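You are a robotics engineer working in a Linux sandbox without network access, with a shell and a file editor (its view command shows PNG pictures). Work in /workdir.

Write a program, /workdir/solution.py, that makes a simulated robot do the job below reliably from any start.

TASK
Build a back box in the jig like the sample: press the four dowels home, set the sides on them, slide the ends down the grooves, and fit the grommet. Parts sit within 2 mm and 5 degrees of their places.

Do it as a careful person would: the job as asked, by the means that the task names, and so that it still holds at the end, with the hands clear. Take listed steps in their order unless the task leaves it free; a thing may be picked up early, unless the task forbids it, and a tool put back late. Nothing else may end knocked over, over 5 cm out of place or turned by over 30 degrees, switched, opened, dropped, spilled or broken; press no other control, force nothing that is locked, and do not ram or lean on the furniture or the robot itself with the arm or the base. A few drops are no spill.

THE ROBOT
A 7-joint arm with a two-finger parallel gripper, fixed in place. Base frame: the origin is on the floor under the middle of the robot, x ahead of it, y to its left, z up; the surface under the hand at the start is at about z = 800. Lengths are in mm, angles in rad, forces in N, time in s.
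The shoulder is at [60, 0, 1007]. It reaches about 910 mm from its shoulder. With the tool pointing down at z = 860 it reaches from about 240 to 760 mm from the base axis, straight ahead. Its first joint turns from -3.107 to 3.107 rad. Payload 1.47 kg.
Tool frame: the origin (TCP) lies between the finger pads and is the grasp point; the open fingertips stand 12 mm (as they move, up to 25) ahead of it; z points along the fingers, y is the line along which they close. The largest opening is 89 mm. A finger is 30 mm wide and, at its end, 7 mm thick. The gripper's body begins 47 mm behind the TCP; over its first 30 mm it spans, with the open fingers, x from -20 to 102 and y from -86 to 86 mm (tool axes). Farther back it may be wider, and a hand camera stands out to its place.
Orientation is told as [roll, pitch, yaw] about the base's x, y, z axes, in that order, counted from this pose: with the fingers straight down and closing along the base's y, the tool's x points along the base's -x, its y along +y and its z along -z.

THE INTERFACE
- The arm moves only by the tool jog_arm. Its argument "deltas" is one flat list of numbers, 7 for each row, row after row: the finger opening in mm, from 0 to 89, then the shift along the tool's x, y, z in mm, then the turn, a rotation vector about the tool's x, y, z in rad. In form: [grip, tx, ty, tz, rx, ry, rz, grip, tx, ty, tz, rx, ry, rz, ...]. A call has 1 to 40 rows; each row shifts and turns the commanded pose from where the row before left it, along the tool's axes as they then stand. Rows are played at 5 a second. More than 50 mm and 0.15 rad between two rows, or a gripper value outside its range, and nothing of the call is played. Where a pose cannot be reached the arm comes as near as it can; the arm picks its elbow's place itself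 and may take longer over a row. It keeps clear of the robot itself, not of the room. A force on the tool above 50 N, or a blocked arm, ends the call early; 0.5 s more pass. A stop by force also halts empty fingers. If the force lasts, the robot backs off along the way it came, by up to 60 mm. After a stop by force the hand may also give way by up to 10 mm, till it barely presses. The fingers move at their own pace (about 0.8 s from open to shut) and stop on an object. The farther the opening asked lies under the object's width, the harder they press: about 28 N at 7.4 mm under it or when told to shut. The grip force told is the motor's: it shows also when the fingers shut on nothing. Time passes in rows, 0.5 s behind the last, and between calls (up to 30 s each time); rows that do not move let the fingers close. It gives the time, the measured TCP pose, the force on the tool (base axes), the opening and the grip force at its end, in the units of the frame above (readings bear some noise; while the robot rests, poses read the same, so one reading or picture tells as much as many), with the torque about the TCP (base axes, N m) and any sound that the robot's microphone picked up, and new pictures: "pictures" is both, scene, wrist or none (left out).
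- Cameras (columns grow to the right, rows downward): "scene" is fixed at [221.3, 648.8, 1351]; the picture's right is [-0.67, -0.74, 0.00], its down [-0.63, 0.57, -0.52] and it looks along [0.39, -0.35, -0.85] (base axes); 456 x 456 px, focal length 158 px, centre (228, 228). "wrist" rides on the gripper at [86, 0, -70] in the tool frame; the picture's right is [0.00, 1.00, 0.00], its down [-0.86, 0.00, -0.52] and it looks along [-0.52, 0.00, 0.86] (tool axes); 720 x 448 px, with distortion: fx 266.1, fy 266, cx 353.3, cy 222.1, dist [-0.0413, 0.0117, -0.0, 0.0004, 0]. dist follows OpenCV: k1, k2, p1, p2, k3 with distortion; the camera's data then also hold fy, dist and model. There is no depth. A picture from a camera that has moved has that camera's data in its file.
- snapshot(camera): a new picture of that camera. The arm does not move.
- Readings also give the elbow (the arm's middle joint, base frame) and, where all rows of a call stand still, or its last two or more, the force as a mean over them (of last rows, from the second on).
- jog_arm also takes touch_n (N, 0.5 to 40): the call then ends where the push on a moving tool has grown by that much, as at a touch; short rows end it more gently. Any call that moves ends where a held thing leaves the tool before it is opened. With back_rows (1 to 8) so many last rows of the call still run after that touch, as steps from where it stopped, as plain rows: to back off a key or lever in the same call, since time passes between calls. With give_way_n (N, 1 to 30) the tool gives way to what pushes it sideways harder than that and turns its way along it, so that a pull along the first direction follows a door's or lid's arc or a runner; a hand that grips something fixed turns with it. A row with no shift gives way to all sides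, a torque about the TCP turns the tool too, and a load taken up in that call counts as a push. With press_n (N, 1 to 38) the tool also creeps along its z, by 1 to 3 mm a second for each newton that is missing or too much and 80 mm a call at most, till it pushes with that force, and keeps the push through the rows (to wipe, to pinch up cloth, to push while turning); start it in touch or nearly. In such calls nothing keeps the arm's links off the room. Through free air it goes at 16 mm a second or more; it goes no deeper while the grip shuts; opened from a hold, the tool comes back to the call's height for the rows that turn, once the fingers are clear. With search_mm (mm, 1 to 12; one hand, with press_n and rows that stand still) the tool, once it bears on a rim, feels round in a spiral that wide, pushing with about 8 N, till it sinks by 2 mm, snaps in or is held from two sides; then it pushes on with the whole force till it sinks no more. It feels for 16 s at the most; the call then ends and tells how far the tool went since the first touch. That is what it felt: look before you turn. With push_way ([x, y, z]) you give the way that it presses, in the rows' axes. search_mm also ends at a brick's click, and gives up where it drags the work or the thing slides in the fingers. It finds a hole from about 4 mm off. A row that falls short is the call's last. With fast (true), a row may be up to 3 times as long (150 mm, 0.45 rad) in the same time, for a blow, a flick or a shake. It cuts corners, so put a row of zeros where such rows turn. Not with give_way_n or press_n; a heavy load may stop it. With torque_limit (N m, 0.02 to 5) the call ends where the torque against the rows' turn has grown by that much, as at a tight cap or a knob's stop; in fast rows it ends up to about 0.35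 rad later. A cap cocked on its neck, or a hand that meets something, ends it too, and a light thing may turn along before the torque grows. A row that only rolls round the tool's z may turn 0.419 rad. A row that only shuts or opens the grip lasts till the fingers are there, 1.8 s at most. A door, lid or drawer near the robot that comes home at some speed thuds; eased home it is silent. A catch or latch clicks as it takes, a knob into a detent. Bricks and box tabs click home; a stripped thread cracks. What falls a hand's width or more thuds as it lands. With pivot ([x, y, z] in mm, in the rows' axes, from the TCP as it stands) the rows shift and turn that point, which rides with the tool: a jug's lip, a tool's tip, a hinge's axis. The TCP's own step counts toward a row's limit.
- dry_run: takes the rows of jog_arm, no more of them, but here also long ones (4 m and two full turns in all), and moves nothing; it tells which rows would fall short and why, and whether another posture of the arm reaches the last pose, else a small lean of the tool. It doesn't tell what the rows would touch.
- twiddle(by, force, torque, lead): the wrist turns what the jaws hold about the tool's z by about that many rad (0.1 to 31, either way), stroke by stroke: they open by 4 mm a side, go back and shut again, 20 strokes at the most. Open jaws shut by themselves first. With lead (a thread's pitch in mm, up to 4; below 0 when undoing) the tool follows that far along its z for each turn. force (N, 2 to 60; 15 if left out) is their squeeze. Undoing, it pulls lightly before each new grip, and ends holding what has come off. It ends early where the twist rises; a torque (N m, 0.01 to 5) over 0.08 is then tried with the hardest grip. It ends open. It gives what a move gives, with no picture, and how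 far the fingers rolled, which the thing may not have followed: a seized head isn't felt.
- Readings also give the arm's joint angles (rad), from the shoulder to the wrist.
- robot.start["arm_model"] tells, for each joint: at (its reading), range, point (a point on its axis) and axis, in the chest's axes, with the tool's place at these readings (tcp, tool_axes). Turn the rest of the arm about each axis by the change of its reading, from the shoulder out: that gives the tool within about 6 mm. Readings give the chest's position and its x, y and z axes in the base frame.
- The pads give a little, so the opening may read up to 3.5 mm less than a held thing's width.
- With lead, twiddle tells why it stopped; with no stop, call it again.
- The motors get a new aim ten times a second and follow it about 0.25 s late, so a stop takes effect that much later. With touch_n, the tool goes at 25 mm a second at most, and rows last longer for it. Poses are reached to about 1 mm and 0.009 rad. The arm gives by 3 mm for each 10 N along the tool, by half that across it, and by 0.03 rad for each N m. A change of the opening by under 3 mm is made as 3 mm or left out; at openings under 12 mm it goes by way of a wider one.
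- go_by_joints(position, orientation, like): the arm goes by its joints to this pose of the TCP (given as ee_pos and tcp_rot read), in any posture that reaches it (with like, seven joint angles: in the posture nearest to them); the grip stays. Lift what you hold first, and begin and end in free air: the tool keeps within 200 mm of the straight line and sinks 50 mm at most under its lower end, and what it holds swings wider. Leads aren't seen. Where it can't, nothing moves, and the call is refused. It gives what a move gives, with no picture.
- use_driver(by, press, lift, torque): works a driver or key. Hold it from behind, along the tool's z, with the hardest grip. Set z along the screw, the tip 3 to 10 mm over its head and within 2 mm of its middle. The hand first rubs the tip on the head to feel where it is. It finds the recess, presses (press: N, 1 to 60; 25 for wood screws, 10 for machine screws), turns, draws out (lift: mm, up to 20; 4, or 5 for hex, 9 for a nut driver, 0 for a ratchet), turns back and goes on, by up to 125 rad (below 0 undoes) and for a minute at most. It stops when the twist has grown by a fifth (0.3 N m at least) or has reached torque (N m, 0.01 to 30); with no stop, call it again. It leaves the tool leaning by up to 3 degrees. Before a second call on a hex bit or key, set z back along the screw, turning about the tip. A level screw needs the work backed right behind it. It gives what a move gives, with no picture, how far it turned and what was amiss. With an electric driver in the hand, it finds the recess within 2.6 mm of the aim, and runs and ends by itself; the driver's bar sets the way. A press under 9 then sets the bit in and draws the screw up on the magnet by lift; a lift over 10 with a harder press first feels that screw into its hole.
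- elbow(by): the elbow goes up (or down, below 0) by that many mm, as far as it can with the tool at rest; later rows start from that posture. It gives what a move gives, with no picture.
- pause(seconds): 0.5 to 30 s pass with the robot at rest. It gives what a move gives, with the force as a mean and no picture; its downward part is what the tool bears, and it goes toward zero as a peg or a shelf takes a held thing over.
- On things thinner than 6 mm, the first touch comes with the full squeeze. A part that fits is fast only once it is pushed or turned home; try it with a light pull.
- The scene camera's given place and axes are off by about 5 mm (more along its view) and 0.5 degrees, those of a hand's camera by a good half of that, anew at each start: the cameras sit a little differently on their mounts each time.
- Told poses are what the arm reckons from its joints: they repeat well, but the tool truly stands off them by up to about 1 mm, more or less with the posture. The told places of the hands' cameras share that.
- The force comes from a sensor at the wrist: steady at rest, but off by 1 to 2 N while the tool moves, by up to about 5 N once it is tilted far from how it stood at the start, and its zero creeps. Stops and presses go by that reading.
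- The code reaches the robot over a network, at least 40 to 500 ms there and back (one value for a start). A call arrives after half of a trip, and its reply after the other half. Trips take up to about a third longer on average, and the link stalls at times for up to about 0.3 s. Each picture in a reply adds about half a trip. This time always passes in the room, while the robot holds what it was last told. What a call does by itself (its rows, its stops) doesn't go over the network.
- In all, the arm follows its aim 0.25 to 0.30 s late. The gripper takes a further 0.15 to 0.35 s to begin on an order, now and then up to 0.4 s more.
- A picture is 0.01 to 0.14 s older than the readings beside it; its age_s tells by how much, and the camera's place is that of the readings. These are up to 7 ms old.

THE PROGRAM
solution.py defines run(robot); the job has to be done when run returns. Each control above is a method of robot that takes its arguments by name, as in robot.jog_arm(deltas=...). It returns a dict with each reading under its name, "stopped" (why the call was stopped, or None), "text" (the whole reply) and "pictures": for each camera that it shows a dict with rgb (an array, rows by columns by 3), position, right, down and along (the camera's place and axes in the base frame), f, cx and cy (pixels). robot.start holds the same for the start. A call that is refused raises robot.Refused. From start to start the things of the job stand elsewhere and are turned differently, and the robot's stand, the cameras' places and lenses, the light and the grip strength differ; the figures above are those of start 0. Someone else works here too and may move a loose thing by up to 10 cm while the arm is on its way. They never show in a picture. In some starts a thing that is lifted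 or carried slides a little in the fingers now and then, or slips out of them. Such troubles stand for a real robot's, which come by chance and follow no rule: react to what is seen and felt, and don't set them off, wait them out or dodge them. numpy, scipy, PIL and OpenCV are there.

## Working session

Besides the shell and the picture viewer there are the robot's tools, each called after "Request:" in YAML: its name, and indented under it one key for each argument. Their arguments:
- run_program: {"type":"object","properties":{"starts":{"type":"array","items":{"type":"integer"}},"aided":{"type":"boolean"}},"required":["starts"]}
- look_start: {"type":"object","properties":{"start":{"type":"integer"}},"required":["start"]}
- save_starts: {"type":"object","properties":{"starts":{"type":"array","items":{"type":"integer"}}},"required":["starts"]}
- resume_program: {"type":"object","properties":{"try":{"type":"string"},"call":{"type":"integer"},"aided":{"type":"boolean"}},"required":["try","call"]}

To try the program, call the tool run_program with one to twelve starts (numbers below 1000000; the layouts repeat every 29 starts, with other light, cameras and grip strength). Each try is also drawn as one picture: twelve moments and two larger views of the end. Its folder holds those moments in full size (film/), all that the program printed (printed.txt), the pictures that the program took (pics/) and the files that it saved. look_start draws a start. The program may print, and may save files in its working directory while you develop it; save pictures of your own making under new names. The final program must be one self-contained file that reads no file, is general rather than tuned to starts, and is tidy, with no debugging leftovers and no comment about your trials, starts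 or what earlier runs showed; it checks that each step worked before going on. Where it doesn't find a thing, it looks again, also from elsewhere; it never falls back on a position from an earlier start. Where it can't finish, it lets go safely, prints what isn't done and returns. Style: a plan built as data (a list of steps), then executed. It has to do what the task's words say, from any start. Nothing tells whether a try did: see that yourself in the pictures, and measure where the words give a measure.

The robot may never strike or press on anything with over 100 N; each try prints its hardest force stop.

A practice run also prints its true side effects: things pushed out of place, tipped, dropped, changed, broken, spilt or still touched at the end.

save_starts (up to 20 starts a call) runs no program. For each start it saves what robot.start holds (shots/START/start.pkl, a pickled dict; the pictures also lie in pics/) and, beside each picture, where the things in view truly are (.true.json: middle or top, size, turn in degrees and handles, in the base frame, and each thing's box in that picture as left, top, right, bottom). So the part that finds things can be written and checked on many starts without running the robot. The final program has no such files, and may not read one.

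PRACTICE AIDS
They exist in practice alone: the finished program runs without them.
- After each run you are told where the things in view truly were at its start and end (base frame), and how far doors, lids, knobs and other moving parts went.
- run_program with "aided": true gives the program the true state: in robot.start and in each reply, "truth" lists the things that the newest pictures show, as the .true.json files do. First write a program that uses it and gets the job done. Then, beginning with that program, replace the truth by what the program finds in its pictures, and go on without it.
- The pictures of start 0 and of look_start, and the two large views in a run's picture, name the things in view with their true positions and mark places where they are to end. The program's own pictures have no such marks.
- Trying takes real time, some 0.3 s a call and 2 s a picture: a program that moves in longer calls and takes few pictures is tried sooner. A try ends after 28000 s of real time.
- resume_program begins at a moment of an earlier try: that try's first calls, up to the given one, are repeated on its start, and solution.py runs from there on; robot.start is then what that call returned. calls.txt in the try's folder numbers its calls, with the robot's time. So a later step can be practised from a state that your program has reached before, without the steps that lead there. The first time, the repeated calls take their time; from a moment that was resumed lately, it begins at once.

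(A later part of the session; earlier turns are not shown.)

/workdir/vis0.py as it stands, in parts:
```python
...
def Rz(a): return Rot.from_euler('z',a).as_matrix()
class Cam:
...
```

```bash
cd /workdir && cat > base3.py <<'E'
import pickle,time,os
R0=np.diag([-1.,1,-1]); UP=np.array([0,0,1.])
HE=np.array([-1.4796,-2.0703,3.161,.0005,.0012,.0069])
def rot_of(rpy): return Rot.from_euler('xyz',rpy).as_matrix()@R0
def rv(v): return Rot.from_rotvec(v).as_matrix()
def vr(R): return Rot.from_matrix(R).as_rotvec()
def down(yaw,tilt=0.,roll=0.): return Rz(yaw)@Rot.from_euler('y',tilt).as_matrix()@Rot.from_euler('x',roll).as_matrix()@R0
np.set_printoptions(suppress=True,linewidth=200)
KJ=np.array([3100,1170,820,1250,320,285,1e4])
class Arm:
    def __init__(s,robot,start=None):
        s.r=robot; s.take(robot.start); s.grip=round(robot.start['width']); s.log=[]; s.cp=s.p.copy(); s.cR=s.R.copy(); s.W0=np.zeros(6); s.n=0
        s.frame(np.array([380.2,481.53,815.]),-.6689)
        st=start or robot.start; m=st['arm_model']; s.q0=np.array(m['at']); s.pt=np.array(m['point'])+st['chest position']; s.ax=np.array(m['axis'])
    def compliance(s):
        R=np.eye(3);t=np.zeros(3);J=[]
        for a,p,d in zip(s.ax,s.pt,np.array(s.o['joint angles'])-s.q0):
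            J.append(np.r_[np.cross(R@a,s.p-R@p-t)/1000,R@a]); r=rv(a*d); t=t+R@(p-r@p); R=R@r
        J=np.array(J).T; C=J/KJ@J.T; C[:3]*=1000
        C[:3,:3]+=.358*np.outer(s.R[:,2],s.R[:,2]); C[3:,3:]+=.015*np.eye(3)
        return C
    def frame(s,c,a): s.c=c; s.a=a; s.B=Rz(a)
    def L(s,x,y,z): return s.c+s.B@[x,y,z]
    def loc(s,p): return (np.array(p)-s.c)@s.B
    def take(s,o):
        s.o=o; s.p=np.array(o['ee_pos'],float); s.R=rot_of(o['tcp_rot']); s.raw=np.r_[o.get('mean force',o['contact_force']),o['torque']]
        if 'wrist' in o.get('pictures',{}): s.cam=Cam(o['pictures']['wrist'],HE)
        return o
    @property
    def W(s): return s.raw-s.W0
    def tare(s): s.W0=s.raw.copy()
    def rows(s,p,R,step=40,turn=0.14):
        v=vr(s.cR.T@R); d=np.array(p)-s.cp
        n=max(1,int(np.ceil(max(np.linalg.norm(d)/step,np.linalg.norm(v)/turn))))
        out=[];Rc=s.cR
        for i in range(n):
            out.append([s.grip,*(Rc.T@d/n),*(v/n)]); Rc=Rc@rv(v/n)
        return out
    def jog(s,rows,tag='',**k):
        o=s.take(s.r.jog_arm(deltas=[float(v) for r in rows for v in r],**k)); s.n+=1
        s.log.append({a:b for a,b in o.items() if a not in('pictures','truth')})
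        s.tag=tag
        return o
    def show(s):
        o=s.o; extra={k:v for k,v in o.items() if 'sound' in k or 'heard' in k}; s.log[-1].update(cp=s.cp.copy(),cR=s.cR.copy(),W=s.W,tag=s.tag)
        print(s.n,s.tag,'cmd',s.loc(s.cp).round(1),'at',s.loc(s.p).round(1),'tilt',np.degrees(np.cross(-UP,s.R[:,2])@s.B)[:2].round(1),'F',(s.W[:3]@s.B).round(1),'T',(s.W[3:]@s.B).round(2),'w',o['width'],round(o['gripper_force']),(o['stopped'] or '')[:60],extra or '','PIC' if o.get('pictures') else '')
    def go(s,p,R=None,step=40,still=0,tag='',**k):
        R=s.cR if R is None else R; p=np.array(p,float)
        rows=s.rows(p,R,step)+[[s.grip,0,0,0,0,0,0]]*still
        while len(rows)>40:
            s.jog(rows[:40]); rows=rows[40:]
        o=s.jog(rows,tag,**k)
        if o['stopped']:
            d=p-s.cp; d/=np.linalg.norm(d)+1e-9; p=s.cp+d*(d@(s.p-s.cp))
        s.cp=p; s.cR=R; s.show()
        return o
    def by(s,x,y,z,**k): return s.go(s.cp+s.B@[x,y,z],**k)
    def fingers(s,w,**k):
        s.grip=w; o=s.jog([[w,0,0,0,0,0,0]]*2,'grip',**k); s.show(); return o
    def servo(s,p,n=3):
        for i in range(n):
            e=p-s.p
            if np.abs(e[:2]).max()<.5: break
            s.go(s.cp+np.where(np.abs(e)>.5,np.sign(e)*np.maximum(1,np.round(np.abs(e))),0)*[1,1,0],still=1,tag='servo')
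    def load(s,p,R,f,lever,off=None,tag='load'):
        """command so that the tool stands at pose p,R under an upward force f at lever (base axes, from the TCP)"""
        C=s.compliance()
        off=np.r_[s.p-s.cp,vr(s.R@s.cR.T)]-C@s.W if off is None else off
        d=C@np.r_[f*UP,np.cross(lever/1000,f*UP)]+off
        return s.go(p-d[:3],rv(-d[3:])@R,step=3,still=2,tag=tag)
    def push(s,p,R,lever,fmax,zmin,df=4,tag='push'):
        off=None; f=max(s.W[2],0)
        for i in range(25):
            C=s.compliance(); e=np.r_[s.p-s.cp,vr(s.R@s.cR.T)]-C@s.W
            off=e if off is None else .5*(off+e); off[2]=e[2]
            f=min(max(s.W[2],0)+df,fmax+1)
            s.load(np.r_[p[:2],s.p[2]],R,f,lever,off,tag)
            if s.W[2]>fmax-1 or s.p[2]<zmin: break
E
cat > ex5.py <<'E'
def run(robot):
    A=Arm(robot,pickle.load(open('/workdir/shots/1/start.pkl','rb')) if 'arm_model' not in robot.start and os.path.exists('/workdir/shots') else None); L=A.L; R=down(A.a-np.pi/2)
    A.grip=0; A.cp=L(-62,44,43); A.cR=R; A.tare()
    for k,(dx,hx,hy,f1) in enumerate([(-45,-62,44,30),(-15,62,44,4),(15,-62,-44,10),(45,62,-44,30)]):
        if k:
            A.grip=16
            A.go(L(dx,-125,60),R,tag='over')
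            A.go(L(dx,-125,28),step=10,still=1,tag='down'); A.servo(L(dx,-125,28))
            A.fingers(0)
            A.by(0,0,33,step=10)
            A.go(L(hx,hy,70))
            A.go(L(hx,hy,43),step=10,still=2,tag='hover'); A.tare()
            A.servo(L(hx,hy,43))
        t=L(hx,hy,0)
        A.push(t,R,-40*UP,f1,L(0,0,27)[2],df=3)
        A.jog([[0,0,0,0,0,0,0]],pictures='wrist')
        A.load(np.r_[t[:2],A.p[2]],R,1,-40*UP,tag='relax')
        A.fingers(16); A.go(L(hx,hy,56),R,step=10,still=2,pictures='wrist')
        A.fingers(0); A.tare(); A.servo(L(hx,hy,56))
        A.go(np.r_[A.cp[:2],L(0,0,30)[2]],step=1.5,touch_n=2,tag='touch')
        A.push(t,R,-25*UP,44,L(0,0,30)[2],df=4,tag='top')
        A.load(np.r_[t[:2],A.p[2]],R,0,-25*UP,tag='relax')
        A.go(L(hx,hy,70),R,step=10,still=1,pictures='wrist')
    pickle.dump(A.log,open('log.pkl','wb'))
E
python3 - <<'E'
import pickle,numpy as np
st=pickle.load(open('/workdir/shots/1/start.pkl','rb'))
print({k:st[k] for k in ('arm_model','chest position')})
E
```

```text
{'arm_model': {'at': [0.7271, 0.03368, 0.03107, 1.69803, -0.00122, 1.41023, -2.3836], 'range': [[-3.05433, 3.05433], [-2.02458, 2.05949], [-3.05433, 3.05433], [-0.05236, 3.15905], [-3.05433, 3.05433], [-1.65806, 3.10669], [-3.05433, 3.05433]], 'point': [[60.0, 0.0, 0.0], [60.0, 0.0, 0.0], [67.4, 6.6, 292.8], [105.5, 42.6, 291.1], [360.0, 283.6, 312.7], [360.0, 283.6, 312.7], [415.1, 335.9, 215.7]], 'axis': [[0.0, 0.0, 1.0], [-0.6647, 0.7471, 0.0], [0.0252, 0.0224, 0.9994], [-0.6876, 0.7261, 0.0011], [0.7166, 0.6788, -0.1602], [-0.6877, 0.726, -0.0001], [-0.0001, -0.0003, -1.0]], 'slides': [False, False, False, False, False, False, False], 'tcp': [415.1, 335.8, 65.9], 'tool_axes': [[-1.0, -0.0003, 0.0001], [-0.0003, 1.0, -0.0003], [-0.0001, -0.0003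, -1.0]]}, 'chest position': [-0.1, 0.1, 1006.9]}
```

```bash
cd /workdir && python3 - <<'E'
import pickle
st=pickle.load(open('/workdir/shots/1/start.pkl','rb'))
open('st1.py','w').write('ST1='+repr({k:st[k] for k in ('arm_model','chest position')})+'\n')
s=open('ex5.py').read()
import re
s=re.sub(r"A=Arm\(robot,.*?None\);","A=Arm(robot,ST1);",s)
open('ex5.py','w').write(s)
E
cat vis0.py base3.py st1.py ex5.py > solution.py; python3 -c "import solution"
```

```text
(no output)
```

Request:
resume_program:
  try: "007_start1"
  call: 10

```text
start 1: the program ran to its end; ended at 222 s after 136 calls; force stops 1, the hardest at 58 N; side effects: none; picture: runs/008_start1/film.png
truly, at the start (base frame, mm): grooved side middle [244.0, 558.0, 821.0], turned 37.0 degrees; grooved side middle [119.0, 595.0, 821.0], turned 32.0 degrees; plain end middle [513.0, 358.0, 825.0], turned -38.0 degrees; notched end middle [550.0, 328.0, 825.0], turned -38.0 degrees; cable grommet middle [420.0, 339.0, 813.0], turned -171.0 degrees; wooden dowel middle [267.0, 412.0, 817.0], turned -38.0 degrees; wooden dowel middle [291.0, 393.0, 817.0], turned -38.0 degrees; wooden dowel middle [314.0, 375.0, 817.0], turned -38.0 degrees; wooden dowel middle [338.0, 356.0, 817.0], turned -38.0 degrees; plywood back middle [380.0, 482.0, 811.0], turned -38.0 degrees; sample box middle [662.0, 476.0, 826.0], turned -38.0 degrees; four-switch carton middle [405.0, 670.0, 815.0], turned 106.0 degrees; three-socket carton middle [495.0, 689.0, 829.0], turned -76.0 degrees
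truly, at the end (base frame, mm): grooved side middle [244.0, 558.0, 821.0], turned 37.0 degrees; grooved side middle [119.0, 595.0, 821.0], turned 32.0 degrees; plain end middle [513.0, 358.0, 825.0], turned -38.0 degrees; notched end middle [550.0, 328.0, 825.0], turned -38.0 degrees; cable grommet middle [420.0, 339.0, 813.0], turned -171.0 degrees; wooden dowel middle [359.0, 555.0, 821.0], turned -38.0 degrees; wooden dowel middle [284.0, 443.0, 803.0], turned -1.0 degrees; wooden dowel middle [384.0, 389.0, 810.0], turned -42.0 degrees; plywood back middle [380.0, 482.0, 811.0], turned -38.0 degrees; four-switch carton middle [405.0, 670.0, 815.0], turned 106.0 degrees; sample box middle [662.0, 476.0, 826.0], turned -38.0 degrees; three-socket carton middle [495.0, 689.0, 829.0], turned -76.0 degrees; two-socket carton middle [389.0, 727.0, 815.0], turned 105.0 degrees; two-socket carton middle [373.0, 784.0, 815.0], turned -74.0 degrees; three-socket carton middle [475.0, 784.0, 835.0], turned -74.0 degrees; two-socket carton middle [256.0, 784.0, 815.0], turned -74.0 degrees
truly, parts that move: shipping carton lid turns from 0 (shut) to 170 (open) degrees: -0 at the start, -0 to -0 on the way, -0 at the end
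0.    0.  ] w 6.0 27   
116 push cmd [ 58.5 -49.2  23.4] at [ 62.2 -43.8  35.3] tilt [-0.3  0.2] F [-0.4 -1.7 14.3] T [-0.09  0.    0.  ] w 6.0 27   
117 push cmd [ 58.3 -50.6  20.7] at [ 61.9 -43.6  34.9] tilt [-0.1  0.1] F [-0.1 -0.6 16.5] T [-0.07 -0.01  0.  ] w 6.0 27   
118 push cmd [ 58.4 -51.6  18.3] at [ 61.9 -43.3  32.4] tilt [-0.1 -0.1] F [ 0.4  1.2 16.9] T [-0.03 -0.05  0.  ] w 6.0 27   
119 push cmd [ 58.6 -52.2  16.4] at [ 61.8 -43.6  31.2] tilt [0. 0.] F [-0.   2.1 16.7] T [ 0.   -0.02  0.01] w 6.0 27   
120 push cmd [ 58.7 -52.4  14.7] at [ 62.  -43.6  29. ] tilt [-0.2 -0. ] F [ 0.   0.9 16.7] T [-0.05 -0.    0.  ] w 6.0 27   
121 push cmd [ 58.7 -52.9  12.7] at [ 61.8 -43.6  28. ] tilt [0. 0.] F [-0.   2.  17.2] T [-0.01  0.    0.01] w 6.0 27   
122 push cmd [ 58.8 -53.1  11.1] at [ 61.7 -43.7  27.6] tilt [0. 0.] F [-0.1  1.1 19.3] T [-0.02 -0.01  0.  ] w 6.0 27   
123 push cmd [ 58.9 -53.8   9.2] at [ 61.7 -43.7  27.5] tilt [ 0.  -0.1] F [-0.1 -0.4 22.1] T [-0.07 -0.01  0.  ] w 6.0 26   
124 push cmd [ 59.1 -54.8   6.8] at [ 61.9 -43.4  26.4] tilt [-0.3  0.1] F [-0.5 -0.4 25.6] T [-0.09 -0.01 -0.01] w 6.0 26   
126 relax cmd [ 58.9 -49.1  24.7] at [ 62.7 -47.1  26.9] tilt [ 0.1 -0.1] F [-0.2  0.1  0.9] T [-0.    0.02  0.  ] w 6.0 27   
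127 grip cmd [ 58.9 -49.1  24.7] at [ 62.7 -47.1  26.9] tilt [ 0.1 -0.1] F [0.  0.  0.1] T [-0.01  0.02  0.  ] w 16.0 0   
128  cmd [ 62. -44.  56.] at [ 66.3 -44.7  57.7] tilt [5.2 0.6] F [0.1 0.3 0.2] T [-0.03  0.01  0.  ] w 16.0 0   PIC
129 grip cmd [ 62. -44.  56.] at [ 66.4 -44.6  57.7] tilt [5.2 0.6] F [0.  0.2 0.2] T [-0.03  0.01 -0.01] w 0.0 22   
130 servo cmd [ 57.8 -43.5  56. ] at [ 61.3 -44.5  57.9] tilt [5.2 0.6] F [-0.1  0.  -0.1] T [ 0.01 -0.01  0.01] w 0.0 23   
131 servo cmd [ 58.6 -42.9  56. ] at [ 62.3 -44.2  58.1] tilt [5.2 0.6] F [-0.2  0.1  0. ] T [-0.01 -0.01  0.01] w 0.0 23   
132 touch cmd [ 58.6 -42.9  30. ] at [ 62.  -42.   32.8] tilt [5.2 0.6] F [-0.3 -0.   0. ] T [ 0.01 -0.03  0.01] w 0.0 23   
133 top cmd [ 58.4 -45.9  27. ] at [ 62.3 -44.   30.2] tilt [-0.  -0.1] F [-0.1 -0.  -0.3] T [ 0.02 -0.01  0.01] w 0.0 22   
134 top cmd [ 58.2 -46.5  23.9] at [ 62.2 -44.5  26.5] tilt [-0.  -0.1] F [-0.1 -0.1  0. ] T [ 0.01 -0.    0.01] w 0.0 22   
135 relax cmd [ 57.9 -45.9  23.9] at [ 62.1 -44.4  26.6] tilt [-0.5 -0.3] F [-0.   0.  -0.1] T [ 0.01 -0.    0.01] w 0.0 23   
136  cmd [ 62. -44.  70.] at [ 66.4 -46.3  73.5] tilt [5.1 0.4] F [-0.  -0.1 -0.3] T [0.01 0.01 0.01] w 0.0 23   PIC
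```

```bash
cd /workdir && cut -c1-170 runs/008_start1/printed.txt | head -75
```

```text
1 push cmd [-61.8  43.3  40.5] at [-61.8  43.4  40.7] tilt [-0.3 -0.3] F [-0.   0.1 -0.1] T [-0.01  0.    0.  ] w 6.0 27   
2 push cmd [-61.8  43.3  37.8] at [-61.6  43.8  39.1] tilt [-0.5  0.2] F [-0.4 -0.2  2.1] T [-0.01  0.01  0.  ] w 6.0 27   
3 push cmd [-62.   42.7  35.2] at [-62.   43.5  38.7] tilt [ 0.  -0.2] F [-0.4 -0.3  4.5] T [ 0.03 -0.    0.  ] w 6.0 27   
4 push cmd [-61.9  42.2  32.7] at [-62.1  43.9  38.4] tilt [-0.2  0.2] F [-0.7 -0.5  7.3] T [0.04 0.   0.  ] w 6.0 27   
5 push cmd [-62.   41.4  30.1] at [-62.3  43.9  37.7] tilt [-0.1  0.2] F [ 0.1 -0.7  9.3] T [ 0.02 -0.01  0.  ] w 6.0 27   
6 push cmd [-61.7  40.7  27.4] at [-62.4  43.7  37.5] tilt [ 0.1 -0. ] F [ 0.  -1.  12.1] T [ 0.01 -0.02  0.  ] w 6.0 26   
7 push cmd [-61.3  39.9  24.6] at [-62.5  43.9  37.2] tilt [-0.  -0.1] F [-0.1 -0.6 15.3] T [-0.01 -0.02  0.  ] w 6.0 26   
8 push cmd [-60.9  39.1  21.9] at [-62.4  43.7  35.5] tilt [0.1 0. ] F [-0.5  0.1 15.8] T [0.02 0.03 0.  ] w 6.0 27   
9 push cmd [-60.8  38.8  19.4] at [-62.4  43.1  33.2] tilt [-0.3  0.1] F [-0.9  0.6 16.3] T [0.04 0.05 0.  ] w 6.0 26   
10 push cmd [-60.8  38.9  17.2] at [-62.3  43.2  31.4] tilt [-0.4  0.1] F [-1.3 -0.9 16.9] T [0.03 0.03 0.  ] w 6.0 27   
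11 push cmd [-61.   38.6  14.5] at [-62.8  43.2  28.9] tilt [-0.1 -0.1] F [-0.5 -0.2 16.9] T [ 0.03 -0.    0.  ] w 6.0 27   
12 push cmd [-60.6  38.6  12. ] at [-62.6  43.2  26.4] tilt [-0.2 -0.1] F [-1.3 -0.5 16.7] T [0.02 0.01 0.  ] w 6.0 27   
14 relax cmd [-61.9  43.3  25.3] at [-62.5  43.1  26.5] tilt [-0.2  0.1] F [-0.5 -0.5  2.3] T [-0.01 -0.02  0.  ] w 6.0 27   
15 grip cmd [-61.9  43.3  25.3] at [-62.9  43.1  26.1] tilt [-0.2  0.1] F [-0.9 -0.4  2.1] T [ 0.02 -0.02  0.  ] w 15.6 0   
16  cmd [-62.  44.  56.] at [-61.8  44.2  56.2] tilt [-0.2  0.1] F [-0.  -0.1 -0.1] T [ 0.01 -0.02  0.  ] w 16.0 0   PIC
17 grip cmd [-62.  44.  56.] at [-61.8  44.2  56.1] tilt [-0.2  0.1] F [-0.1 -0.1 -0. ] T [ 0.03 -0.   -0.01] w 0.0 23   
18 touch cmd [-62.   44.   47.7] at [-61.9  44.2  47.7] tilt [-0.2  0.1] F [0.1 0.  0.7] T [-0.03  0.    0.01] w 0.0 22 stopped in row 9: the force on the tool changed by
19 top cmd [-61.9  42.7  44.3] at [-61.8  43.9  47.7] tilt [0.2 0.1] F [0.3 0.3 4.6] T [-0.02 -0.01  0.01] w 0.0 22   
20 top cmd [-61.6  41.9  40.9] at [-62.   43.6  47.5] tilt [ 0.1 -0.1] F [-0.1 -0.6  8.2] T [-0.02  0.02  0.01] w 0.0 22   
21 top cmd [-61.4  41.   37.4] at [-62.1  43.7  47.3] tilt [-0.3  0. ] F [ 0.1 -0.1 11.9] T [-0.04 -0.01  0.01] w 0.0 22   
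22 top cmd [-61.1  40.1  33.9] at [-62.1  43.8  47.1] tilt [0. 0.] F [-0.2 -0.3 15.2] T [-0.02  0.01  0.01] w 0.0 22   
23 top cmd [-60.9  39.3  30.4] at [-61.8  43.9  46.6] tilt [0.2 0.1] F [ 0.  -0.7 18.6] T [-0.03 -0.02  0.01] w 0.0 22   
24 top cmd [-60.8  38.3  26.8] at [-61.7  44.   46. ] tilt [0.1 0.1] F [ 0.4 -0.5 22.2] T [-0.01 -0.02  0.01] w 0.0 21   
25 top cmd [-60.6  37.2  23.3] at [-61.7  44.4  42.7] tilt [-0.3 -0.1] F [-0.2  2.1 21.5] T [0.03 0.01 0.01] w 0.0 22  {'heard': 'snap'} 
26 top cmd [-60.6  37.   20.5] at [-61.9  44.7  42.7] tilt [-0.2 -0. ] F [ 0.   0.5 25.8] T [-0.02 -0.01  0.  ] w 0.0 22   
27 top cmd [-60.4  35.6  17.2] at [-61.9  44.5  42.6] tilt [0.1 0. ] F [ 0.2  1.8 28.6] T [ 0.03 -0.    0.01] w 0.0 22   
28 top cmd [-60.1  34.9  14.3] at [-62.   44.4  42.6] tilt [-0.  -0.3] F [ 0.3  1.7 32.1] T [ 0.03 -0.02  0.01] w 0.0 22   
29 top cmd [-59.7  34.   11.3] at [-61.9  44.5  42.6] tilt [0.3 0.1] F [ 0.   1.4 35.6] T [0.   0.03 0.  ] w 0.0 22   
30 top cmd [-59.5  33.1   8.2] at [-61.9  44.6  42.5] tilt [0. 0.] F [-0.1  1.  39.4] T [-0.01  0.04  0.01] w 0.0 22   
31 top cmd [-61.5  45.5  42.8] at [-62.   45.2  42.9] tilt [0. 0.] F [ 0.3  1.2 42.7] T [-0.05  0.03  0.01] w 0.0 22 stopped in row 4: the arm was blocked; the commanded 
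32 top cmd [-60.2  37.9  41.1] at [-60.6  39.1  43.2] tilt [0.5 0.1] F [-0.3  1.8  3.9] T [0.04 0.05 0.01] w 0.0 22   
33 top cmd [-62.   44.8  38.2] at [-62.3  45.2  42.8] tilt [0.8 0.1] F [ 0.9 -3.8  9.2] T [-0.09 -0.03  0.01] w 0.0 22   
34 top cmd [-61.4  42.4  33.7] at [-62.3  45.2  42.8] tilt [0.3 0.2] F [ 0.7 -2.3 13.6] T [-0.07 -0.01  0.01] w 0.0 22   
35 top cmd [-60.8  40.3  29.6] at [-62.1  45.1  42.7] tilt [0.4 0.1] F [ 0.3 -1.4 17.7] T [-0.04  0.    0.02] w 0.0 22   
36 top cmd [-60.5  38.5  25.8] at [-61.4  44.8  42.4] tilt [0.2 0.1] F [ 0.3 -0.4 22.1] T [0.01 0.01 0.01] w 0.0 22   
37 top cmd [-60.4  37.   22.3] at [-61.5  44.9  42.4] tilt [-0.1 -0. ] F [ 0.2 -0.3 26.7] T [0.01 0.01 0.01] w 0.0 21   
38 top cmd [-60.4  35.4  18.8] at [-61.7  44.6  42.3] tilt [0.2 0. ] F [ 0.8 -0.4 30.3] T [-0.01  0.    0.01] w 0.0 22   
39 top cmd [-60.   34.1  15.2] at [-62.   44.7  42.3] tilt [-0.  -0.2] F [ 0.8 -1.1 35. ] T [-0.01 -0.03  0.02] w 0.0 22   
40 top cmd [-59.5  32.5  11.5] at [-62.2  44.4  42.4] tilt [0. 0.] F [ 0.1 -0.  38.2] T [0.   0.01 0.01] w 0.0 22   
41 top cmd [-59.1  31.4   8.1] at [-62.1  44.6  42.4] tilt [0.1 0.1] F [ 0.5 -1.7 42.3] T [-0.03  0.    0.01] w 0.0 22   
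42 top cmd [-63.1  46.6  41.9] at [-62.   44.5  43. ] tilt [-0.   0.1] F [ 0.4  0.1 45.1] T [-0.08  0.01  0.01] w 0.0 22 stopped in row 4: the arm was blocked; the comman
43 relax cmd [-65.7  57.4  80.1] at [-63.4  52.1  81.3] tilt [2.5 0.3] F [ 0.   0.1 -0.1] T [-0.04 -0.01  0.  ] w 0.0 23   
44  cmd [-62.  44.  70.] at [-59.6  40.1  69.5] tilt [5.8 1.3] F [-0.2 -0.2  0.2] T [ 0.01 -0.03  0.01] w 0.0 23   PIC
45 over cmd [ -15. -125.   60.] at [ -13.2 -128.    41.2] tilt [5.8 1.3] F [-0.   0.1  0.2] T [-0.04 -0.    0.01] w 16.0 0   
46 down cmd [ -15. -125.   28.] at [ -13.1 -125.3   23.1] tilt [5.2 0.9] F [  3.  -14.6  29. ] T [-0.75 -0.23 -0.02] w 16.8 2   
47 servo cmd [ -16.4 -124.8   28. ] at [ -13.2 -125.2   23.2] tilt [5.  0.8] F [  3.9 -16.   30.4] T [-0.82 -0.28 -0.01] w 16.8 2   
48 servo cmd [ -17.8 -124.7   28. ] at [ -13.8 -125.1   23.2] tilt [5.1 0.4] F [  5.7 -15.4  28.7] T [-0.77 -0.41 -0.08] w 16.8 2   
49 servo cmd [ -19.2 -124.5   28. ] at [ -14.4 -125.1   23.3] tilt [5.1 0.4] F [  5.6 -15.2  28.8] T [-0.8  -0.45 -0.08] w 16.4 2   
50 grip cmd [ -19.2 -124.5   28. ] at [ -15.4 -122.6   23.2] tilt [5.6 0.5] F [  6.5 -12.1  27.5] T [-0.59 -0.3   0.07] w 6.0 27   
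51  cmd [ -19.2 -124.5   61. ] at [ -18.  -127.    42.3] tilt [5.8 1.1] F [-0.1  0.2  0. ] T [-0.04 -0.01  0.01] w 6.0 27   
52  cmd [62. 44. 70.] at [64.  39.6 66.2] tilt [5.8 1.1] F [-0.3  0.1 -0.1] T [-0.05 -0.05  0.  ] w 6.0 28   
53 hover cmd [62. 44. 43.] at [63.4 42.5 39.7] tilt [5.8 1.1] F [-0.2  0.1 -0.1] T [-0.02 -0.03  0.01] w 6.0 26   
54 servo cmd [60.8 45.6 43. ] at [62.3 44.5 39.8] tilt [5.8 1.1] F [ 0.3 -0.1  0.1] T [0.   0.03 0.  ] w 6.0 26   
55 servo cmd [60.  44.9 43. ] at [61.5 44.1 39.9] tilt [5.8 1.1] F [ 0.1 -0.1  0.1] T [-0.01  0.01 -0.01] w 6.0 27   
56 push cmd [60.6 44.  40.4] at [61.7 42.5 36.8] tilt [ 0.  -0.1] F [ 0.3 -0.   0.2] T [-0.    0.04  0.  ] w 6.0 28   
57 push cmd [60.8 44.4 37.9] at [62.3 43.6 34.8] tilt [-0.3  0.4] F [ 0.2 -0.2  0.2] T [-0.01  0.03 -0.01] w 6.0 27   
58 push cmd [60.8 44.1 35.3] at [62.  43.9 33.8] tilt [ 0.1 -0.1] F [0.7 0.2 2.3] T [0.04 0.   0.  ] w 6.0 27   
59 push cmd [61.  43.6 33.2] at [62.  43.9 33.8] tilt [0.2 0. ] F [ 0.2 -0.7  6.2] T [-0.02  0.01 -0.01] w 6.0 27   
61 relax cmd [61.  44.9 37.4] at [62.  43.8 33.8] tilt [-0.1 -0. ] F [ 0.3 -0.3  1.2] T [ 0.    0.   -0.01] w 6.0 27   
62 grip cmd [61.  44.9 37.4] at [62.2 43.7 34.5] tilt [-0.1 -0. ] F [ 0.2 -0.2  0.1] T [ 0.01  0.02 -0.01] w 16.0 0   
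63  cmd [62. 44. 56.] at [63.7 41.  53.2] tilt [5.7 1.3] F [ 0.  -0.2  0.5] T [ 0.01  0.03 -0.01] w 16.0 0   PIC
64 grip cmd [62. 44. 56.] at [63.8 41.1 53.3] tilt [5.7 1.3] F [ 0.2 -0.2  0.3] T [ 0.    0.01 -0.01] w 0.0 22   
65 servo cmd [60.1 46.4 56. ] at [61.5 43.8 53.3] tilt [5.7 1.3] F [0.1 0.2 0. ] T [-0.03  0.02  0.  ] w 0.0 23   
66 servo cmd [60.9 47.  56. ] at [62.5 44.  53.3] tilt [5.7 1.3] F [-0.1  0.1  0.1] T [-0.01 -0.02  0.  ] w 0.0 22   
67 touch cmd [60.9 47.  30. ] at [61.9 46.6 28.4] tilt [5.7 1.3] F [ 0.1 -0.   0.3] T [0.01 0.02 0.  ] w 0.0 23   
68 top cmd [61.1 43.4 26.6] at [62.5 43.4 25. ] tilt [-0.  -0.2] F [0.2 0.5 1.9] T [0.01 0.06 0.01] w 0.0 23   
69 relax cmd [60.6 44.7 28.3] at [61.8 44.5 26. ] tilt [-0.  -0.2] F [0.3 0.1 0.2] T [0.01 0.06 0.  ] w 0.0 22   
70  cmd [62. 44. 70.] at [64.3 39.2 67.1] tilt [6.  1.2] F [-0.1 -0.2  0. ] T [ 0.02 -0.01  0.  ] w 0.0 23   PIC
71 over cmd [  15. -125.   60.] at [  16.2 -127.7   40.8] tilt [6.1 1.2] F [-0.   0.  -0.1] T [-0.    0.02  0.  ] w 16.0 0   
72 down cmd [  15. -125.   28.] at [  16.8 -124.9   23.3] tilt [5.5 1. ] F [  1.9 -14.4  29.6] T [-0.73 -0.11 -0.04] w 16.8 2   
73 servo cmd [  13.6 -124.8   28. ] at [  16.4 -124.9   23.3] tilt [5.4 0.7] F [  3.8 -15.4  30.4] T [-0.76 -0.26  0.01] w 16.8 2   
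74 servo cmd [  12.2 -124.7   28. ] at [  15.7 -124.7   23.5] tilt [5.3 0.4] F [  6.  -16.4  30.7] T [-0.78 -0.38  0.02] w 16.8 2   
75 servo cmd [  11.4 -125.3   28. ] at [  15.8 -124.7   23.5] tilt [5.4 0.4] F [  5.6 -14.6  30.1] T [-0.74 -0.39 -0.01] w 16.8 2   
76 grip cmd [  11.4 -125.3   28. ] at [  15.  -123.4   23. ] tilt [5.  0.5] F [  7.1 -14.5  29.8] T [-0.01  0.02  0.  ] w 6.0 27 stopped in row 1: the force on the tool p
77  cmd [  11.4 -125.3   61. ] at [  16.2 -126.    55.2] tilt [5.1 0.3] F [-0.1 -0.2  0. ] T [0.04 0.   0.  ] w 6.0 27   
```

```bash
cd /workdir && python3 - <<'E'
import pickle
log=pickle.load(open('runs/008_start1/log.pkl','rb'))
for i in (17,24,30,41,75):
    print(i+1,[l for l in log[i]['text'].split('\n') if not l.split(':')[0] in('time_s','torque','width','gripper_force','joint angles','elbow','chest position','chest axes')]); print()
E
cut -c1-170 runs/008_start1/printed.txt | sed -n 100,116p
```

```text
18 ['ee_pos: [359.1, 554.6, 862.7]', 'tcp_rot: [-0.002, -0.003, -2.238]', 'contact_force: [0.1, -0.3, 1.0]', "joints allow a turn about the tool's z of: [3.142, -3.665]", "stopped in row 9: the force on the tool changed by as much as was asked; the commanded pose now lies on the row's line, as far along as the tool got"]

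25 ['ee_pos: [359.3, 554.6, 857.7]', 'tcp_rot: [0.002, -0.005, -2.243]', 'contact_force: [1.2, 1.6, 21.8]', 'mean force: [1.19, 1.48, 21.83]', "joints allow a turn about the tool's z of: [3.142, -3.665]", 'heard: snap']

31 ['ee_pos: [359.6, 555.4, 857.9]', 'tcp_rot: [0.0, 0.0, -2.241]', 'contact_force: [0.1, -1.3, 3.5]', 'mean force: [1.09, 0.5, 42.98]', "joints allow a turn about the tool's z of: [3.142, -3.665]", 'stops so far: 1', 'stopped in row 4: the arm was blocked; the commanded pose is now the measured one']

42 ['ee_pos: [359.2, 554.9, 858.0]', 'tcp_rot: [-0.002, 0.0, -2.237]', 'contact_force: [-0.6, -2.1, 4.9]', 'mean force: [0.48, -0.43, 45.41]', "joints allow a turn about the tool's z of: [3.142, -3.665]", 'stops so far: 2', 'stopped in row 4: the arm was blocked; the commanded pose is now the measured one']

76 ['ee_pos: [315.4, 375.4, 838.0]', 'tcp_rot: [-0.009, 0.087, -2.236]', 'contact_force: [-1.8, -0.7, 2.1]', 'mean force: [-3.42, -16.07, 30.24]', "joints allow a turn about the tool's z of: [2.967, -3.142]", 'stops so far: 3, the hardest at 58 N', 'stopped in row 1: the force on the tool passed its limit at 58 N (the readings are from after the stop); the commanded pose is now the measured one']

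103 servo cmd [  41.2 -126.7   28. ] at [  45.3 -125.1   23.5] tilt [5.  0.5] F [-0.1  0.1  0.1] T [-0.01  0.    0.01] w 16.0 0   
104 grip cmd [  41.2 -126.7   28. ] at [  45.  -125.    23.5] tilt [5.  0.5] F [-0.5  0.1  0.1] T [-0.02  0.05  0.01] w 6.0 27   
105  cmd [  41.2 -126.7   61. ] at [  45.4 -127.6   56.3] tilt [5.1 0.5] F [ 0.3  0.  -0. ] T [-0.01  0.07  0.01] w 6.0 27   
106  cmd [ 62. -44.  70.] at [ 66.4 -45.7  72.7] tilt [5.  0.5] F [ 0.2  0.  -0. ] T [0.   0.03 0.01] w 6.0 27   
107 hover cmd [ 62. -44.  43.] at [ 65.9 -43.5  45.2] tilt [5.  0.5] F [ 0. -0.  0.] T [-0.01  0.    0.01] w 6.0 27   
108 servo cmd [ 58.4 -44.3  43. ] at [ 62.  -43.9  45.5] tilt [5.  0.5] F [-0.  0.  0.] T [ 0.01 -0.    0.  ] w 6.0 27   
109 push cmd [ 58.4 -45.1  40.8] at [ 62.  -45.   43.1] tilt [0. 0.] F [ 0.1  0.  -0.2] T [-0.01  0.01  0.  ] w 6.0 28   
110 push cmd [ 58.4 -45.   38.5] at [ 61.8 -44.8  40.6] tilt [0.1 0. ] F [-0.1  0.2 -0.1] T [ 0.   -0.02  0.  ] w 6.0 28   
111 push cmd [ 58.5 -45.   36.3] at [ 61.6 -44.8  38.6] tilt [0. 0.] F [ 0.1  0.  -0.2] T [0.01 0.02 0.  ] w 6.0 26   
112 push cmd [ 58.7 -45.   33.9] at [ 62.5 -43.1  36.8] tilt [-0.4 -0.3] F [ 0.1 -0.  -0.2] T [0.03 0.02 0.  ] w 6.0 27   
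113 push cmd [ 58.4 -45.8  31.6] at [ 62.  -44.3  35.4] tilt [-0.3 -0. ] F [ 0.1 -1.1  3.2] T [-0.07  0.03  0.  ] w 6.0 28   
114 push cmd [ 58.5 -46.7  29.1] at [ 62.  -44.3  35.4] tilt [-0.1 -0. ] F [-0.3 -1.4  6.2] T [-0.08  0.05  0.  ] w 6.0 27   
115 push cmd [ 58.4 -47.7  26.4] at [ 62.  -44.1  35.3] tilt [ 0.  -0.1] F [ 0.6 -2.8 10.6] T [-0.15 -0.    0.  ] w 6.0 27   
116 push cmd [ 58.5 -49.2  23.4] at [ 62.2 -43.8  35.3] tilt [-0.3  0.2] F [-0.4 -1.7 14.3] T [-0.09  0.    0.  ] w 6.0 27   
117 push cmd [ 58.3 -50.6  20.7] at [ 61.9 -43.6  34.9] tilt [-0.1  0.1] F [-0.1 -0.6 16.5] T [-0.07 -0.01  0.  ] w 6.0 27   
118 push cmd [ 58.4 -51.6  18.3] at [ 61.9 -43.3  32.4] tilt [-0.1 -0.1] F [ 0.4  1.2 16.9] T [-0.03 -0.05  0.  ] w 6.0 27   
119 push cmd [ 58.6 -52.2  16.4] at [ 61.8 -43.6  31.2] tilt [0. 0.] F [-0.   2.1 16.7] T [ 0.   -0.02  0.01] w 6.0 27   
```

```bash
cd /workdir && ls runs/004_start1/pics/*wrist.png | wc -l; cat ex1.py | head -40; cat mont.py zoom.py; python3 mont.py v/a.png 3 $(ls runs/004_start1/pics/*wrist.png | sed -n '2,13p')
```

```text
15
def run(robot):
    A=Arm(robot)
    T=robot.start['truth']
    if isinstance(T,dict): T=T['things']
    g=lambda n:[t for t in T if t['name']==n]
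    b=g('plywood back')[0]; c=np.array(b['centre']); a=np.radians(b['yaw'])
    L=lambda x,y,z: np.array([c[0],c[1],0])+Rz(a)@[x,y,0]+[0,0,z]
    def look(p,yaw,tilt=0):
        A.go(np.array([A.p[0],A.p[1],max(A.p[2],930)]),A.R)
        A.go(np.array([p[0],p[1],max(p[2],930)]),down(yaw,tilt))
        A.go(p,down(yaw,tilt))
        o=A.snap()
        return o
    y0=a+np.pi/2
    o=look(L(0,0,1000),y0); print(o['text'])
    look(L(0,0,880),y0)
    look(L(0,-125,860),y0)
    look(L(205,-15,880),y0)
    look(L(205,-15,880),a)
    look(L(226,169,900),y0)
    look(L(160,169,890),a)
    look(L(290,169,900),a)
    gr=g('cable grommet')[0]; p=np.array(gr['centre']);p[2]=850; ga=np.radians(gr['yaw'])
    for k in range(2):
        look(p,(ga+k*np.pi/2+np.pi/2)%np.pi-np.pi/2)
    for sd in g('grooved side'):
        p=np.array(sd['centre']);p[2]=880; ga=np.radians(sd['yaw'])
        look(p,(ga+np.pi/2)%np.pi-np.pi/2)
        look(p,(ga+np.pi/2+np.pi/2)%np.pi-np.pi/2)
    print(A.o['text'])
    pickle.dump(A.log,open('log.pkl','wb'))
import sys,cv2,numpy as np
def mont(ims,cols):
    h=max(i.shape[0] for i in ims);w=max(i.shape[1] for i in ims)
    rows=(len(ims)+cols-1)//cols
    o=np.zeros((rows*h,cols*w,3),np.uint8)
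    for k,i in enumerate(ims):
        if i.ndim==2: i=cv2.cvtColor(i,cv2.COLOR_GRAY2BGR)
        o[k//cols*h:k//cols*h+i.shape[0],k%cols*w:k%cols*w+i.shape[1]]=i
    return o
if __name__=='__main__':
    out=sys.argv[1];cols=int(sys.argv[2])
    ims=[]
    for f in sys.argv[3:]:
        i=cv2.imread(f);cv2.putText(i,f[-40:],(3,14),0,0.45,(0,255,255),1);ims.append(i)
    cv2.imwrite(out,mont(ims,cols))
import sys,cv2,numpy as np
from mont import mont
def crop(f,x0,y0,x1,y1,z,gam=0.6):
    i=cv2.imread(f)[y0:y1,x0:x1]
    i=(255*(i/255.)**gam).astype(np.uint8)
    return cv2.resize(i,None,fx=z,fy=z,interpolation=cv2.INTER_CUBIC)
```

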